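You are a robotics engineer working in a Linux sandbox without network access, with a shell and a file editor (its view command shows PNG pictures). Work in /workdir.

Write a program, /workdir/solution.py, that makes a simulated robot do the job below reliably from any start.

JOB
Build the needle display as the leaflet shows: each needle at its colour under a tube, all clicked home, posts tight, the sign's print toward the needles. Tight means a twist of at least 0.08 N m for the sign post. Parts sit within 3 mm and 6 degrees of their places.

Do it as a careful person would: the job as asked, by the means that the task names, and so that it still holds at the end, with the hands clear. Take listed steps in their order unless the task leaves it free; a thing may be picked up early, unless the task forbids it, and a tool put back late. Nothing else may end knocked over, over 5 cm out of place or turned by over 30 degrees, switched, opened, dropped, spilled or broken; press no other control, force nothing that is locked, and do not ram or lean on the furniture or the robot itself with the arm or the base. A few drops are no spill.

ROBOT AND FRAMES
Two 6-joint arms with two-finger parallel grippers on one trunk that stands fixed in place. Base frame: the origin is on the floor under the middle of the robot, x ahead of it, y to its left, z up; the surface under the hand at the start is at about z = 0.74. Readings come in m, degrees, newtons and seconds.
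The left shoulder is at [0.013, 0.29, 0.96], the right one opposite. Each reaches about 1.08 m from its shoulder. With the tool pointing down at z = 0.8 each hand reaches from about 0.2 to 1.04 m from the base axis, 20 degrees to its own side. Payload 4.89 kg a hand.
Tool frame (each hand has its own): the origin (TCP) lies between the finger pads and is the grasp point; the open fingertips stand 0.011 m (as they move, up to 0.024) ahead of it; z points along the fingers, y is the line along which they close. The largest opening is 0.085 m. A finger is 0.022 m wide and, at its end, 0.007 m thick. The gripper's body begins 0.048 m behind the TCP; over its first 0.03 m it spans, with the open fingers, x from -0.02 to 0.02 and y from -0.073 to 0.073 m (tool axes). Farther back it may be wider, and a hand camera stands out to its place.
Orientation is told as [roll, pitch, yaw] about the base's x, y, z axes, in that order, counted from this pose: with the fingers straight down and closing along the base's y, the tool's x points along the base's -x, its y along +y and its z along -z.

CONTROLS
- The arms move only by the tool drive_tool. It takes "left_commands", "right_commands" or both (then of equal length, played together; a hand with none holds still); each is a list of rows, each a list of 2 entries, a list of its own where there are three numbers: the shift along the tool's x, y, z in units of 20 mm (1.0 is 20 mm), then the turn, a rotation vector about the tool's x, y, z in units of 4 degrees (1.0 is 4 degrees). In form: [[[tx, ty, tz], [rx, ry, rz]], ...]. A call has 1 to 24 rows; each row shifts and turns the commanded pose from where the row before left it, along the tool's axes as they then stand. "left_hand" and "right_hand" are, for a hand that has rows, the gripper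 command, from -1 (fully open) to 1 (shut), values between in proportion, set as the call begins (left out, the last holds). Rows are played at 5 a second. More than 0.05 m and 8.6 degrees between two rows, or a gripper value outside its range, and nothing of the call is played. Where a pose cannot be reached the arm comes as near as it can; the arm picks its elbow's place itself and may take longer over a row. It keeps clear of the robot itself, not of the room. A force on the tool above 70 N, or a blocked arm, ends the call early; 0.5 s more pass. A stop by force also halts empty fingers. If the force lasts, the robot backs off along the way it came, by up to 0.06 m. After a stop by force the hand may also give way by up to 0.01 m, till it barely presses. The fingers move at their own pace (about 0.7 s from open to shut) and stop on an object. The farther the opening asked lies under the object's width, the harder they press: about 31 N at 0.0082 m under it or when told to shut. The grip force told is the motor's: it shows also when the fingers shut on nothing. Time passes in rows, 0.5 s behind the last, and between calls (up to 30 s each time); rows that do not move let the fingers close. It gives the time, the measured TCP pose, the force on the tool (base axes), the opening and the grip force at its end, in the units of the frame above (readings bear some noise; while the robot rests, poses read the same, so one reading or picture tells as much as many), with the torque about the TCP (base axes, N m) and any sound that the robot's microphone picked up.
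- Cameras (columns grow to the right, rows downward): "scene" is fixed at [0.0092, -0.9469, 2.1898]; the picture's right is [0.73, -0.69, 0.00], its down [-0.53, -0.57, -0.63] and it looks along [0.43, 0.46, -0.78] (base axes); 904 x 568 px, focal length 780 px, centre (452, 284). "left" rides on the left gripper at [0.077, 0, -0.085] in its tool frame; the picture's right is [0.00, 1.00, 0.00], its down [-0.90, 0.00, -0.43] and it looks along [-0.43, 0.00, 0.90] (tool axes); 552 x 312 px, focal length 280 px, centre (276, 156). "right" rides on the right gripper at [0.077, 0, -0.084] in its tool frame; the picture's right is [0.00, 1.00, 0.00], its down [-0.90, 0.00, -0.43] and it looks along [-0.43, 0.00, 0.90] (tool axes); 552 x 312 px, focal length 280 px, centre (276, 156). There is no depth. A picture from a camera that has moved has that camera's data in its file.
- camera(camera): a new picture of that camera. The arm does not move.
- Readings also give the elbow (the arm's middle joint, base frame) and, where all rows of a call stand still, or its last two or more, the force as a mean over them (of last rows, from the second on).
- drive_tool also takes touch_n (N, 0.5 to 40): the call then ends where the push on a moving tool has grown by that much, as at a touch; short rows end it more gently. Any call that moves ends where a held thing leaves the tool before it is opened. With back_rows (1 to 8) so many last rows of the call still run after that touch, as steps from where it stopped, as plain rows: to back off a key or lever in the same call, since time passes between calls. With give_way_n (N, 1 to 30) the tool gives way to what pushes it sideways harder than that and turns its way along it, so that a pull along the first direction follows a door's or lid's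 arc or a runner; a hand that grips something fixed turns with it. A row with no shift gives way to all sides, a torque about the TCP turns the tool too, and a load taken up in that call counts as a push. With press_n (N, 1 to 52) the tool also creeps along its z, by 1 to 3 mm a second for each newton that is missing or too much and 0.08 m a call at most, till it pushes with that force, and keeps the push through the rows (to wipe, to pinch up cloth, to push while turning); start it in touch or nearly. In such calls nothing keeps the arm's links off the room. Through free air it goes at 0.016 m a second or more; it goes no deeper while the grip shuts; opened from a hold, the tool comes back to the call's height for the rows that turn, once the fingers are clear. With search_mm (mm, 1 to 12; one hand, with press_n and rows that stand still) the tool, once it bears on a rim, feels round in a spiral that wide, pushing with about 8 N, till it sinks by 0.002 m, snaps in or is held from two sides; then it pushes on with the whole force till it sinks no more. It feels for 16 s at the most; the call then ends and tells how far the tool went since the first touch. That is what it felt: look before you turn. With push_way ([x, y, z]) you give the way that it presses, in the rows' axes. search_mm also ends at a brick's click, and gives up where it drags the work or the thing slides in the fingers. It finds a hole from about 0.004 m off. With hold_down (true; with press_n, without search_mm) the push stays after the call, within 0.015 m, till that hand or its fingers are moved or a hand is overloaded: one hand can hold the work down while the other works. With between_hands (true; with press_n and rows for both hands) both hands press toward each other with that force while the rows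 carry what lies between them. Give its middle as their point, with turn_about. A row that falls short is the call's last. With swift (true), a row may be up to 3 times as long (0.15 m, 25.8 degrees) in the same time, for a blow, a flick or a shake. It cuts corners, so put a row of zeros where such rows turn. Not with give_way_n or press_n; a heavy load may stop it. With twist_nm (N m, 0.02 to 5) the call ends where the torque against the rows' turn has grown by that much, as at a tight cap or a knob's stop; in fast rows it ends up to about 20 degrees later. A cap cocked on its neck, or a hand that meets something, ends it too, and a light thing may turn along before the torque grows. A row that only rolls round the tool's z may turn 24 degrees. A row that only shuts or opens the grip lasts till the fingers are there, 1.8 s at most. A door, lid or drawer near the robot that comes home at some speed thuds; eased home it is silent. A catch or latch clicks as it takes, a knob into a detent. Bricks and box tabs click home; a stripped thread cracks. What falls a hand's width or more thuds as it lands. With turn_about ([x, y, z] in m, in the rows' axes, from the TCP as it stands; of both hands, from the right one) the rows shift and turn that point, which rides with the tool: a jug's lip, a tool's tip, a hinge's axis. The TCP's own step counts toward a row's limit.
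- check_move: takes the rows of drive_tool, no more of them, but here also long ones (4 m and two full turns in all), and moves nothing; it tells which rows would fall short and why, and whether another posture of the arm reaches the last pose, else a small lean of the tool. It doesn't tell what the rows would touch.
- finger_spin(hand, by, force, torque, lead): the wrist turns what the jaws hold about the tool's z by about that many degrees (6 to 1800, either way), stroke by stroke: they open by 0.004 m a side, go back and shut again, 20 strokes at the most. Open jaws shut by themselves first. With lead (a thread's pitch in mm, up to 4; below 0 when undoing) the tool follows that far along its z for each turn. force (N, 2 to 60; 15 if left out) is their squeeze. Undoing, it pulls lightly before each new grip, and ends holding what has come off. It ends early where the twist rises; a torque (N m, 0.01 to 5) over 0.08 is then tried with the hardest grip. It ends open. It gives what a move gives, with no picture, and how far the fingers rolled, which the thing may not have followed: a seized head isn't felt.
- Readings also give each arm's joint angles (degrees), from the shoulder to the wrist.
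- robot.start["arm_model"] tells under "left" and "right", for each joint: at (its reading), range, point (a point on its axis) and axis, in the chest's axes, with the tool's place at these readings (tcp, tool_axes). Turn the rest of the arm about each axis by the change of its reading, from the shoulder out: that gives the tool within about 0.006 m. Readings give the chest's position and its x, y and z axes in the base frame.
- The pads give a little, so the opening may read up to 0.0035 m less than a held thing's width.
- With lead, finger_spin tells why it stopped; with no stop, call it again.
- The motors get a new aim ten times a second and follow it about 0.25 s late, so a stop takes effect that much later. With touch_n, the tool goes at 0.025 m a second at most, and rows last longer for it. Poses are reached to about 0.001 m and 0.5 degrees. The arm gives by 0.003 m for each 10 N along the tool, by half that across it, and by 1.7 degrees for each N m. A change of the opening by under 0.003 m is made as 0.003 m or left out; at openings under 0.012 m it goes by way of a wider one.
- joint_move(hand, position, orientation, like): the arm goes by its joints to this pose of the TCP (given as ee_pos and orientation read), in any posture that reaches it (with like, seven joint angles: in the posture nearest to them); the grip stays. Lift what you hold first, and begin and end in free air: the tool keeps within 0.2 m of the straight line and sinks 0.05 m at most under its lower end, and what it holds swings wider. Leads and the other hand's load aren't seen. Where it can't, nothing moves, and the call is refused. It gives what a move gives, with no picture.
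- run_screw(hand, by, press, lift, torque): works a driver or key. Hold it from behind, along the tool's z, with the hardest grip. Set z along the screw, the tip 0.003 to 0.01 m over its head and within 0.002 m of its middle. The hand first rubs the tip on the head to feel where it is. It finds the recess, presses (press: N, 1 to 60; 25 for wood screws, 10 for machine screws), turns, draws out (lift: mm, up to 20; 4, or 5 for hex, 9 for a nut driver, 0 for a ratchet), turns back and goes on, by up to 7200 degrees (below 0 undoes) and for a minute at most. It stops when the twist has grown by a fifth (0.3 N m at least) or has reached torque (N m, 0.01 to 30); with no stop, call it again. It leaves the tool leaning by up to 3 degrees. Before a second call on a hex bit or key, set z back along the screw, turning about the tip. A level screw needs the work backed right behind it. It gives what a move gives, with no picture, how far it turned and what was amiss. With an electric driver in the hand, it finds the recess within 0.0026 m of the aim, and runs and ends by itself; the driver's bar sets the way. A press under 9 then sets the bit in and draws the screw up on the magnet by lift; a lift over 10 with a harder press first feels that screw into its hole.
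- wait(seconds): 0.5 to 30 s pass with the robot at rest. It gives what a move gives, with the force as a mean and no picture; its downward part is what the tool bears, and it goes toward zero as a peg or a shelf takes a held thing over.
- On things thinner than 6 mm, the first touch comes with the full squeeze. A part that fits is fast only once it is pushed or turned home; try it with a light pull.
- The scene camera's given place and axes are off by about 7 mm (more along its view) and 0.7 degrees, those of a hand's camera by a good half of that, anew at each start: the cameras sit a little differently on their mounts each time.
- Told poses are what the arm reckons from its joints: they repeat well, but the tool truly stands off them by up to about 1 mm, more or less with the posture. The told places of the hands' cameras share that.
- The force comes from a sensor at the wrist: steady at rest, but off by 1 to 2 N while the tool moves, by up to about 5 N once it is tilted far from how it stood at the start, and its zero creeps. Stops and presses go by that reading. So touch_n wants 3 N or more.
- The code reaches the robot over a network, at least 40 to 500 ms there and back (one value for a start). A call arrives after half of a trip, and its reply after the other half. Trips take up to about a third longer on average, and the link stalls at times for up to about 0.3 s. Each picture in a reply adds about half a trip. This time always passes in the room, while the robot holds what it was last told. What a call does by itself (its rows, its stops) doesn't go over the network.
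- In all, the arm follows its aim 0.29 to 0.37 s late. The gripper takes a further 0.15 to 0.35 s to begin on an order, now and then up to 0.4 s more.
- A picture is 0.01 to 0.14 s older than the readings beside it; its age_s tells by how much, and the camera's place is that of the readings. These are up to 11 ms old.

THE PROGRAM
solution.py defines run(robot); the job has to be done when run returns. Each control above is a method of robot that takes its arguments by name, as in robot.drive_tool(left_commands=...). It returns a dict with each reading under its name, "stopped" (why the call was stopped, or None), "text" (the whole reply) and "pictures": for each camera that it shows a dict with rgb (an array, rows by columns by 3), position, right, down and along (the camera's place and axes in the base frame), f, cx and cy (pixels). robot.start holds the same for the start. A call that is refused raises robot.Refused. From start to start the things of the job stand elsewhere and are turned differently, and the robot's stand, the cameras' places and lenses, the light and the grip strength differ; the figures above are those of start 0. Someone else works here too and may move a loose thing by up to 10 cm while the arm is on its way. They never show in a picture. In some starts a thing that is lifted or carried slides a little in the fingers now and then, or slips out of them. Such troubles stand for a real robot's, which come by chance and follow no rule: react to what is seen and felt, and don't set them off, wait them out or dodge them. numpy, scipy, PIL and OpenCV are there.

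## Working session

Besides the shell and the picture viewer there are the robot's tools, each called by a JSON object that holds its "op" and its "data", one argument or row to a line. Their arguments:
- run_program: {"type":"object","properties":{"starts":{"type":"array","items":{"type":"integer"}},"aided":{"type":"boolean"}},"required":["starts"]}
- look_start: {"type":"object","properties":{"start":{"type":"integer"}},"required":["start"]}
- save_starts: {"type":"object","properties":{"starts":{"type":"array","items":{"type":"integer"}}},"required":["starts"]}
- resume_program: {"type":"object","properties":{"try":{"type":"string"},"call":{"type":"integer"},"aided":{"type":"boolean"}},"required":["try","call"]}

Start 0 reads:
t: 0.0
left_ee_pos: [0.5511, 0.101, 1.0155]
left_orientation: [0.0, 0.0, 0.0]
left_wrist_force: [0.0, 0.0, 0.0]
left_wrist_torque: [0.0, 0.0, 0.0]
left_finger_gap: 0.0853
left_grip_force: 0.1
left_joint angles: [19.8, 13.0, 0.0, 94.3, 107.3, 90.0, 19.8]
left_elbow: [0.148, 0.3809, 1.3741]
right_ee_pos: [0.6247, -0.4141, 1.051]
right_orientation: [0.1, 0.0, -0.1]
right_wrist_force: [0.0, 0.0, 0.0]
right_wrist_torque: [0.0, 0.0, 0.0]
right_finger_gap: 0.0853
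right_grip_force: 0.0
right_joint angles: [-13.2, 9.0, 0.0, 93.8, 102.7, 89.9, -13.1]
right_elbow: [0.1261, -0.4279, 1.38]
chest position: [0.0002, -0.0001, 0.96]
chest axes: [[1.0, 0.0, 0.0], [0.0, 1.0, 0.0], [0.0, 0.0, 1.0]]
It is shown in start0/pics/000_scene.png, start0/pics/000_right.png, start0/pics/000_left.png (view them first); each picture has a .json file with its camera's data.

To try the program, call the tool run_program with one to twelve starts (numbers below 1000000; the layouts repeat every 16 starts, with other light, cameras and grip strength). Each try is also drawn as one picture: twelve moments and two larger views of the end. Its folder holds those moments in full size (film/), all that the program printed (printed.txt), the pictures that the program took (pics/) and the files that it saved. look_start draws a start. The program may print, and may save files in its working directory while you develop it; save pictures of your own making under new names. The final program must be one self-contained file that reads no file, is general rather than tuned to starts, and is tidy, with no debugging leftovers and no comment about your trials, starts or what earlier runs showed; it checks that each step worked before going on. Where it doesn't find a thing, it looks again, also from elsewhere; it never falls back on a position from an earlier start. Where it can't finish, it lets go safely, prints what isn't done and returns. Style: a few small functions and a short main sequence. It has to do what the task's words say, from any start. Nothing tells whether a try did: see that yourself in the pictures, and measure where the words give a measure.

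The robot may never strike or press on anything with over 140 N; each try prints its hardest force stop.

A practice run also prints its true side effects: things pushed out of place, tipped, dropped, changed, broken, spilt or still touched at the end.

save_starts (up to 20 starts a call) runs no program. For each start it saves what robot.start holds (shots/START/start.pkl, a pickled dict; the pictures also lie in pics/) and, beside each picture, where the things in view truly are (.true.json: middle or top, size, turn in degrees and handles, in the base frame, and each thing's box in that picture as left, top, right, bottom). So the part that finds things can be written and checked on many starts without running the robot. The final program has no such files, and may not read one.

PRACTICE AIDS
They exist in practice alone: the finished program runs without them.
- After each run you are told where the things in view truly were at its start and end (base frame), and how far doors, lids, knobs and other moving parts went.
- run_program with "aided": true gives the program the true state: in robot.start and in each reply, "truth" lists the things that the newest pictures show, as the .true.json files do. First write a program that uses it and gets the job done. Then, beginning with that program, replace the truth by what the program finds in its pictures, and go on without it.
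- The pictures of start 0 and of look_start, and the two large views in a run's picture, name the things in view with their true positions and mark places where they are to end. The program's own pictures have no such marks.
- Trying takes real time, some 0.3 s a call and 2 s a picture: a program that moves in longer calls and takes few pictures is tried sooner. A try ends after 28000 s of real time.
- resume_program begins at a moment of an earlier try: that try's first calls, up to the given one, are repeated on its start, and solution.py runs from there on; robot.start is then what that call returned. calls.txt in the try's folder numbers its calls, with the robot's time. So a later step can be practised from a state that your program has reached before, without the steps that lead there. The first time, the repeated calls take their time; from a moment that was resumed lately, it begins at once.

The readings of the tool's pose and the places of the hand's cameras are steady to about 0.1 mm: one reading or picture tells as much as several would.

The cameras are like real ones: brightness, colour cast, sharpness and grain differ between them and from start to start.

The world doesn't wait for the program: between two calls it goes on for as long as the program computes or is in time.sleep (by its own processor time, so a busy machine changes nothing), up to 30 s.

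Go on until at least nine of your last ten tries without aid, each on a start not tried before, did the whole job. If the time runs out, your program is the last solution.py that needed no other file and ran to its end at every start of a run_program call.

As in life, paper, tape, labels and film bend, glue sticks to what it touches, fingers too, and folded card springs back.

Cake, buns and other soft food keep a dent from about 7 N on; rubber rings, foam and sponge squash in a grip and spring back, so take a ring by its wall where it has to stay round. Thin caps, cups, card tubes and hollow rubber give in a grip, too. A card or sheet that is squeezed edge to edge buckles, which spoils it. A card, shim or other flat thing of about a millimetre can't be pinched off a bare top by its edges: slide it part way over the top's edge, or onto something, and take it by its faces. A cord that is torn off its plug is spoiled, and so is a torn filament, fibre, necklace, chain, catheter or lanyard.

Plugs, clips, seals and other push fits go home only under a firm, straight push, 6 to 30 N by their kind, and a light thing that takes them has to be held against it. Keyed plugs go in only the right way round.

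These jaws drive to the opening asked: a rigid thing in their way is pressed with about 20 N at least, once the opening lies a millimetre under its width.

```bash
cd /workdir; ls -laR . | head -50; cat start0/pics/*.json
```

```text
.:
total 16
drwxr-xr-x  4 agent agent 4096 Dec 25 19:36 .
drwxr-xr-x 22 root  root  4096 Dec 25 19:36 ..
drwxr-xr-x  2 agent agent 4096 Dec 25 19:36 pics
drwxr-xr-x  3 agent agent 4096 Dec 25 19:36 start0

./pics:
total 8
drwxr-xr-x 2 agent agent 4096 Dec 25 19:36 .
drwxr-xr-x 4 agent agent 4096 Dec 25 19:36 ..

./start0:
total 12
drwxr-xr-x 3 agent agent 4096 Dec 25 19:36 .
drwxr-xr-x 4 agent agent 4096 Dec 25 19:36 ..
drwxr-xr-x 2 agent agent 4096 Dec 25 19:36 pics

./start0/pics:
total 1128
drwxr-xr-x 2 agent agent   4096 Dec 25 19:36 .
drwxr-xr-x 3 agent agent   4096 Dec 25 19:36 ..
-rw-r--r-- 1 agent agent    194 Jan  1  1970 000_left.json
-rw-r--r-- 1 agent agent 208825 Jan  1  1970 000_left.png
-rw-r--r-- 1 agent agent    197 Jan  1  1970 000_right.json
-rw-r--r-- 1 agent agent 250289 Jan  1  1970 000_right.png
-rw-r--r-- 1 agent agent    198 Jan  1  1970 000_scene.json
-rw-r--r-- 1 agent agent 669458 Jan  1  1970 000_scene.png
{"position": [0.4746, 0.1005, 1.1003], "right": [0.0008, 1.0, -0.0016], "down": [0.9032, -0.0, 0.4293], "along": [0.4293, -0.0017, -0.9032], "f": 280.5, "cx": 276.0, "cy": 156.0, "age_s": 0.048}{"position": [0.5485, -0.4132, 1.1367], "right": [0.0021, 1.0, 0.0006], "down": [0.9031, -0.0022, 0.4293], "along": [0.4293, -0.0004, -0.9031], "f": 280.5, "cx": 276.0, "cy": 156.0, "age_s": 0.025}{"position": [0.0092, -0.9469, 2.1898], "right": [0.7279, -0.6857, 0.0], "down": [-0.5333, -0.5661, -0.6286], "along": [0.431, 0.4575, -0.7778], "f": 780.3, "cx": 452.0, "cy": 284.0, "age_s": 0.051}
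```

View /workdir/start0/pics/000_scene.png

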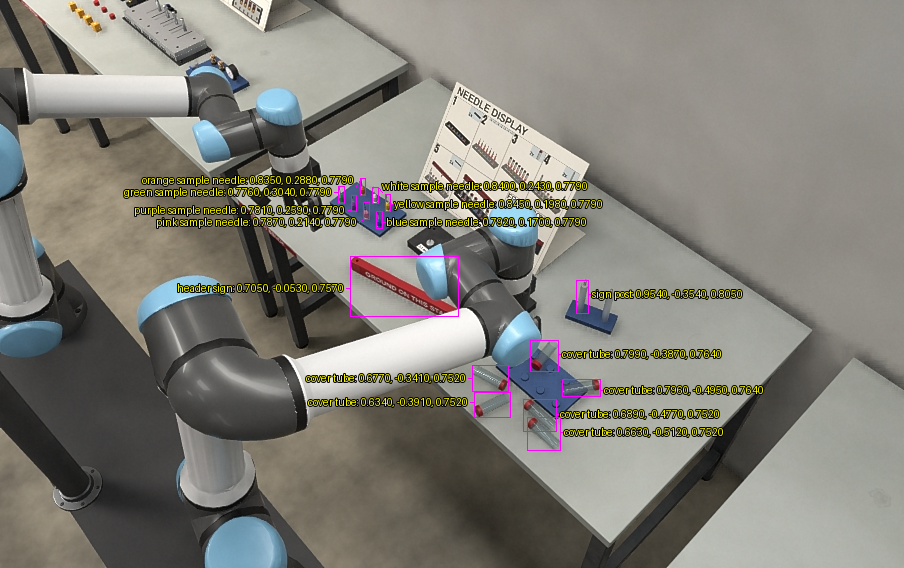

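View /workdir/start0/pics/000_right.png

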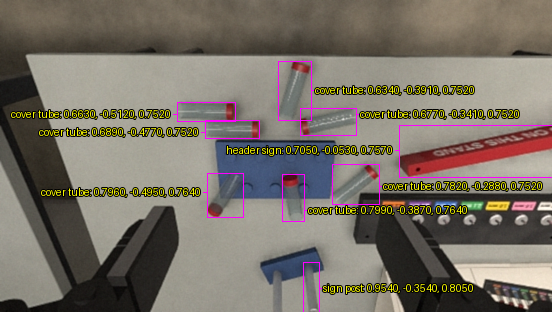

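View /workdir/start0/pics/000_left.png

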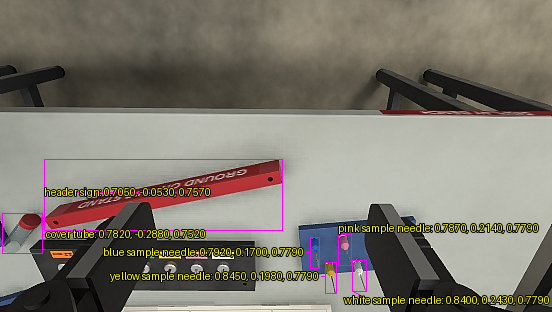

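{"op": "save_starts", "data": {
  "starts": [0,1,2,3,4,5,6,7,8,9,10,11,12,13,14,15]
}}

```text
shots/0: start.pkl, pics/000_scene.true.json, pics/000_right.true.json, pics/000_left.true.json
shots/1: start.pkl, pics/000_scene.true.json, pics/000_right.true.json, pics/000_left.true.json
shots/2: start.pkl, pics/000_scene.true.json, pics/000_right.true.json, pics/000_left.true.json
shots/3: start.pkl, pics/000_scene.true.json, pics/000_right.true.json, pics/000_left.true.json
shots/4: start.pkl, pics/000_scene.true.json, pics/000_right.true.json, pics/000_left.true.json
shots/5: start.pkl, pics/000_scene.true.json, pics/000_right.true.json, pics/000_left.true.json
shots/6: start.pkl, pics/000_scene.true.json, pics/000_right.true.json, pics/000_left.true.json
shots/7: start.pkl, pics/000_scene.true.json, pics/000_right.true.json, pics/000_left.true.json
shots/8: start.pkl, pics/000_scene.true.json, pics/000_right.true.json, pics/000_left.true.json
shots/9: start.pkl, pics/000_scene.true.json, pics/000_right.true.json, pics/000_left.true.json
shots/10: start.pkl, pics/000_scene.true.json, pics/000_right.true.json, pics/000_left.true.json
shots/11: start.pkl, pics/000_scene.true.json, pics/000_right.true.json, pics/000_left.true.json
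shots/12: start.pkl, pics/000_scene.true.json, pics/000_right.true.json, pics/000_left.true.json
shots/13: start.pkl, pics/000_scene.true.json, pics/000_right.true.json, pics/000_left.true.json
shots/14: start.pkl, pics/000_scene.true.json, pics/000_right.true.json, pics/000_left.true.json
shots/15: start.pkl, pics/000_scene.true.json, pics/000_right.true.json, pics/000_left.true.json
```

```bash
cd /workdir; ls -R shots | head -40; nproc; free -g; python3 -c "import cv2, scipy, numpy; print(cv2.__version__, scipy.__version__, numpy.__version__)"; python3 --version; pip list 2>/dev/null
```

```text
shots:
0
1
10
11
12
13
14
15
2
3
4
5
6
7
8
9

shots/0:
pics
start.pkl

shots/0/pics:
000_left.json
000_left.png
000_left.true.json
000_right.json
000_right.png
000_right.true.json
000_scene.json
000_scene.png
000_scene.true.json

shots/1:
pics
start.pkl

shots/1/pics:
000_left.json
000_left.png
2
               total        used        free      shared  buff/cache   available
Mem:               3           0           3           0           0           3
Swap:              0           0           0
4.12.0 1.16.1 2.3.5
Python 3.13.15
```

```bash
cd /workdir; cat shots/0/pics/000_scene.true.json; echo; cat shots/0/pics/000_right.true.json; echo; python3 -c "
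import pickle
s=pickle.load(open('shots/0/start.pkl','rb'))
for k,v in s.items():
    if k=='pictures':
        for c,p in v.items(): print(c,{a:(b.shape if a=='rgb' else b) for a,b in p.items()})
    else: print(k,':',v)
"
```

```text
{"time_s": 0.0, "things": [{"name": "header sign", "centre": [0.705, -0.053, 0.757], "size": [0.344, 0.02, 0.034], "yaw": -76.0, "tilt": 0, "foot_top_z": [0.74, 0.774], "box": [350, 256, 458, 316]}, {"name": "white sample needle", "centre": [0.84, 0.243, 0.779], "size": [0.013, 0.013, 0.054], "yaw": -83.0, "tilt": 0, "foot_top_z": [0.752, 0.806], "box": [372, 187, 378, 203]}, {"name": "pink sample needle", "centre": [0.787, 0.214, 0.779], "size": [0.013, 0.013, 0.054], "yaw": -83.0, "tilt": 0, "foot_top_z": [0.752, 0.806], "box": [363, 202, 369, 219]}, {"name": "yellow sample needle", "centre": [0.845, 0.198, 0.779], "size": [0.013, 0.013, 0.054], "yaw": -83.0, "tilt": 0, "foot_top_z": [0.752, 0.806], "box": [385, 194, 390, 211]}, {"name": "green sample needle", "centre": [0.776, 0.304, 0.779], "size": [0.013, 0.013, 0.054], "yaw": -83.0, "tilt": 0, "foot_top_z": [0.752, 0.806], "box": [338, 186, 344, 203]}, {"name": "blue sample needle", "centre": [0.792, 0.17, 0.779], "size": [0.013, 0.013, 0.054], "yaw": -83.0, "tilt": 0, "foot_top_z": [0.752, 0.806], "box": [376, 211, 382, 228]}, {"name": "purple sample needle", "centre": [0.781, 0.259, 0.779], "size": [0.013, 0.013, 0.054], "yaw": -83.0, "tilt": 0, "foot_top_z": [0.752, 0.806], "box": [351, 195, 356, 211]}, {"name": "orange sample needle", "centre": [0.835, 0.288, 0.779], "size": [0.013, 0.013, 0.054], "yaw": -83.0, "tilt": 0, "foot_top_z": [0.752, 0.806], "box": [360, 178, 365, 195]}, {"name": "cover tube", "centre": [0.677, -0.341, 0.752], "size": [0.025, 0.025, 0.075], "yaw": -166.0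, "tilt": 90, "foot_top_z": [0.734, 0.77], "box": [472, 365, 508, 391]}, {"name": "cover tube", "centre": [0.634, -0.391, 0.752], "size": [0.025, 0.025, 0.075], "yaw": -15.0, "tilt": 90, "foot_top_z": [0.74, 0.765], "box": [474, 392, 510, 417]}, {"name": "cover tube", "centre": [0.689, -0.477, 0.752], "size": [0.025, 0.025, 0.075], "yaw": 179.0, "tilt": 90, "foot_top_z": [0.737, 0.767], "box": [523, 399, 556, 431]}, {"name": "cover tube", "centre": [0.663, -0.512, 0.752], "size": [0.025, 0.025, 0.075], "yaw": 179.0, "tilt": 90, "foot_top_z": [0.737, 0.767], "box": [527, 417, 560, 450]}, {"name": "cover tube", "centre": [0.782, -0.288, 0.752], "size": [0.025, 0.025, 0.075], "yaw": 46.0, "tilt": 90, "foot_top_z": [0.734, 0.77]}, {"name": "cover tube", "centre": [0.799, -0.387, 0.764], "size": [0.025, 0.025, 0.075], "yaw": 99.0, "tilt": 90, "foot_top_z": [0.752, 0.777], "box": [530, 340, 558, 371]}, {"name": "cover tube", "centre": [0.796, -0.495, 0.764], "size": [0.025, 0.025, 0.075], "yaw": -120.0, "tilt": 91, "foot_top_z": [0.749, 0.78], "box": [562, 379, 600, 396]}, {"name": "sign post", "centre": [0.954, -0.354, 0.805], "size": [0.016, 0.016, 0.12], "yaw": -69.0, "tilt": 0, "foot_top_z": [0.745, 0.865], "box": [576, 280, 588, 313]}]}
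{"time_s": 0.0, "things": [{"name": "header sign", "centre": [0.705, -0.053, 0.757], "size": [0.344, 0.02, 0.034], "yaw": -76.0, "tilt": 0, "foot_top_z": [0.74, 0.774], "box": [399, 125, 552, 177]}, {"name": "white sample needle", "centre": [0.84, 0.243, 0.779], "size": [0.013, 0.013, 0.054], "yaw": -83.0, "tilt": 0, "foot_top_z": [0.752, 0.806]}, {"name": "pink sample needle", "centre": [0.787, 0.214, 0.779], "size": [0.013, 0.013, 0.054], "yaw": -83.0, "tilt": 0, "foot_top_z": [0.752, 0.806]}, {"name": "yellow sample needle", "centre": [0.845, 0.198, 0.779], "size": [0.013, 0.013, 0.054], "yaw": -83.0, "tilt": 0, "foot_top_z": [0.752, 0.806]}, {"name": "green sample needle", "centre": [0.776, 0.304, 0.779], "size": [0.013, 0.013, 0.054], "yaw": -83.0, "tilt": 0, "foot_top_z": [0.752, 0.806]}, {"name": "blue sample needle", "centre": [0.792, 0.17, 0.779], "size": [0.013, 0.013, 0.054], "yaw": -83.0, "tilt": 0, "foot_top_z": [0.752, 0.806]}, {"name": "purple sample needle", "centre": [0.781, 0.259, 0.779], "size": [0.013, 0.013, 0.054], "yaw": -83.0, "tilt": 0, "foot_top_z": [0.752, 0.806]}, {"name": "orange sample needle", "centre": [0.835, 0.288, 0.779], "size": [0.013, 0.013, 0.054], "yaw": -83.0, "tilt": 0, "foot_top_z": [0.752, 0.806]}, {"name": "cover tube", "centre": [0.677, -0.341, 0.752], "size": [0.025, 0.025, 0.075], "yaw": -166.0, "tilt": 90, "foot_top_z": [0.734, 0.77], "box": [300, 108, 356, 135]}, {"name": "cover tube", "centre": [0.634, -0.391, 0.752], "size": [0.025, 0.025, 0.075], "yaw": -15.0, "tilt": 90, "foot_top_z": [0.74, 0.765], "box": [278, 61, 311, 120]}, {"name": "cover tube", "centre": [0.689, -0.477, 0.752], "size": [0.025, 0.025, 0.075], "yaw": 179.0, "tilt": 90, "foot_top_z": [0.737, 0.767], "box": [205, 120, 259, 138]}, {"name": "cover tube",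 "centre": [0.663, -0.512, 0.752], "size": [0.025, 0.025, 0.075], "yaw": 179.0, "tilt": 90, "foot_top_z": [0.737, 0.767], "box": [177, 102, 235, 121]}, {"name": "cover tube", "centre": [0.782, -0.288, 0.752], "size": [0.025, 0.025, 0.075], "yaw": 46.0, "tilt": 90, "foot_top_z": [0.734, 0.77], "box": [332, 164, 379, 204]}, {"name": "cover tube", "centre": [0.799, -0.387, 0.764], "size": [0.025, 0.025, 0.075], "yaw": 99.0, "tilt": 90, "foot_top_z": [0.752, 0.777], "box": [282, 174, 304, 221]}, {"name": "cover tube", "centre": [0.796, -0.495, 0.764], "size": [0.025, 0.025, 0.075], "yaw": -120.0, "tilt": 91, "foot_top_z": [0.749, 0.78], "box": [207, 173, 243, 217]}, {"name": "sign post", "centre": [0.954, -0.354, 0.805], "size": [0.016, 0.016, 0.12], "yaw": -69.0, "tilt": 0, "foot_top_z": [0.745, 0.865], "box": [303, 262, 319, 312]}]}
stopped : None
text : t: 0.0
left_ee_pos: [0.5511, 0.101, 1.0155]
left_orientation: [0.0, 0.0, 0.0]
left_wrist_force: [0.0, 0.0, 0.0]
left_wrist_torque: [0.0, 0.0, 0.0]
left_finger_gap: 0.0853
left_grip_force: 0.1
left_joint angles: [19.8, 13.0, 0.0, 94.3, 107.3, 90.0, 19.8]
left_elbow: [0.148, 0.3809, 1.3741]
right_ee_pos: [0.6247, -0.4141, 1.051]
right_orientation: [0.1, 0.0, -0.1]
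right_wrist_force: [0.0, 0.0, 0.0]
right_wrist_torque: [0.0, 0.0, 0.0]
right_finger_gap: 0.0853
right_grip_force: 0.0
right_joint angles: [-13.2, 9.0, 0.0, 93.8, 102.7, 89.9, -13.1]
right_elbow: [0.1261, -0.4279, 1.38]
chest position: [0.0002, -0.0001, 0.96]
chest axes: [[1.0, 0.0, 0.0], [0.0, 1.0, 0.0], [0.0, 0.0, 1.0]]
t : 0.0
left_ee_pos : [0.5511, 0.101, 1.0155]
left_orientation : [0.0, 0.0, 0.0]
left_wrist_force : [0.0, 0.0, 0.0]
left_wrist_torque : [0.0, 0.0, 0.0]
left_finger_gap : 0.0853
left_grip_force : 0.1
left_joint angles : [19.8, 13.0, 0.0, 94.3, 107.3, 90.0, 19.8]
left_elbow : [0.148, 0.3809, 1.3741]
right_ee_pos : [0.6247, -0.4141, 1.051]
right_orientation : [0.1, 0.0, -0.1]
right_wrist_force : [0.0, 0.0, 0.0]
right_wrist_torque : [0.0, 0.0, 0.0]
right_finger_gap : 0.0853
right_grip_force : 0.0
right_joint angles : [-13.2, 9.0, 0.0, 93.8, 102.7, 89.9, -13.1]
right_elbow : [0.1261, -0.4279, 1.38]
chest position : [0.0002, -0.0001, 0.96]
chest axes : [[1.0, 0.0, 0.0], [0.0, 1.0, 0.0], [0.0, 0.0, 1.0]]
scene {'position': array([ 0.0092, -0.9469,  2.1898]), 'right': array([ 0.7279, -0.6857,  0.    ]), 'down': array([-0.5333, -0.5661, -0.6286]), 'along': array([ 0.431 ,  0.4575, -0.7778]), 'f': 780.3, 'cx': 452.0, 'cy': 284.0, 'age_s': 0.051, 'rgb': (568, 904, 3)}
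right {'position': array([ 0.5485, -0.4132,  1.1367]), 'right': array([2.1e-03, 1.0e+00, 6.0e-04]), 'down': array([ 0.9031, -0.0022,  0.4293]), 'along': array([ 4.293e-01, -4.000e-04, -9.031e-01]), 'f': 280.5, 'cx': 276.0, 'cy': 156.0, 'age_s': 0.025, 'rgb': (312, 552, 3)}
left {'position': array([0.4746, 0.1005, 1.1003]), 'right': array([ 8.0e-04,  1.0e+00, -1.6e-03]), 'down': array([ 0.9032, -0.    ,  0.4293]), 'along': array([ 0.4293, -0.0017, -0.9032]), 'f': 280.5, 'cx': 276.0, 'cy': 156.0, 'age_s': 0.048, 'rgb': (312, 552, 3)}
arm_model : {'left': {'at': [19.77, 13.03, 0.0, 94.27, 107.3, 89.96, 19.79], 'range': [[-170.0, 170.0], [-95.0, 112.0], [0.0, 0.0], [2.0, 164.0], [-66.0, 273.0], [-170.0, 170.0], [-175.0, 175.0]], 'point': [[0.06, 0.42, 0.0], [0.0133, 0.2901, 0.0], [0.0133, 0.2901, 0.0], [0.1478, 0.381, 0.4141], [0.5, 0.2544, 0.2975], [0.457, 0.1349, 0.2975], [0.5511, 0.101, 0.1975]], 'axis': [[0.0, 0.0, -1.0], [0.3383, 0.941, 0.0], [0.0, 0.0, 0.0], [0.3383, 0.941, 0.0], [-0.3383, -0.941, 0.0], [0.941, -0.3383, -0.0001], [0.0003, 0.0006, 1.0]], 'slides': [False, False, False, False, False, False, False], 'tcp': [0.5511, 0.1009, 0.0554], 'tool_axes': [[-1.0, -0.0002, 0.0003], [-0.0002, 1.0, -0.0006], [-0.0003, -0.0006, -1.0]]}, 'right': {'at': [-13.2, 8.98, 0.0, 93.79, 102.74, 89.9, -13.12], 'range': [[-170.0, 170.0], [-95.0, 112.0], [0.0, 0.0], [2.0, 164.0], [-66.0, 273.0], [-170.0, 170.0], [-175.0, 175.0]], 'point': [[0.06, -0.42, 0.0], [0.0915, -0.2856, 0.0], [0.0915, -0.2856, 0.0], [0.1262, -0.4283, 0.4198], [0.4984, -0.5156, 0.3331], [0.5274, -0.392, 0.3331], [0.6248, -0.4146, 0.2331]], 'axis': [[0.0, 0.0, 1.0], [0.2283, 0.9736, 0.0], [0.0, 0.0, 0.0], [0.2283, 0.9736, 0.0], [-0.2283, -0.9736, 0.0], [-0.9736, 0.2283, 0.0005], [-0.0001, 0.0019, -1.0]], 'slides':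 [False, False, False, False, False, False, False], 'tcp': [0.6247, -0.4143, 0.091], 'tool_axes': [[-1.0, 0.0013, 0.0001], [0.0013, 1.0, 0.0019], [-0.0001, 0.0019, -1.0]]}}
```

```bash
cd /workdir; mkdir -p view; python3 -c "
from PIL import Image
for g in range(4):
    im=Image.new('RGB',(904*2,568*2))
    for i in range(4):
        im.paste(Image.open(f'shots/{g*4+i}/pics/000_scene.png'),((i%2)*904,(i//2)*568))
    im.save(f'view/scenes{g}.png')
"
```

```text
(no output)
```

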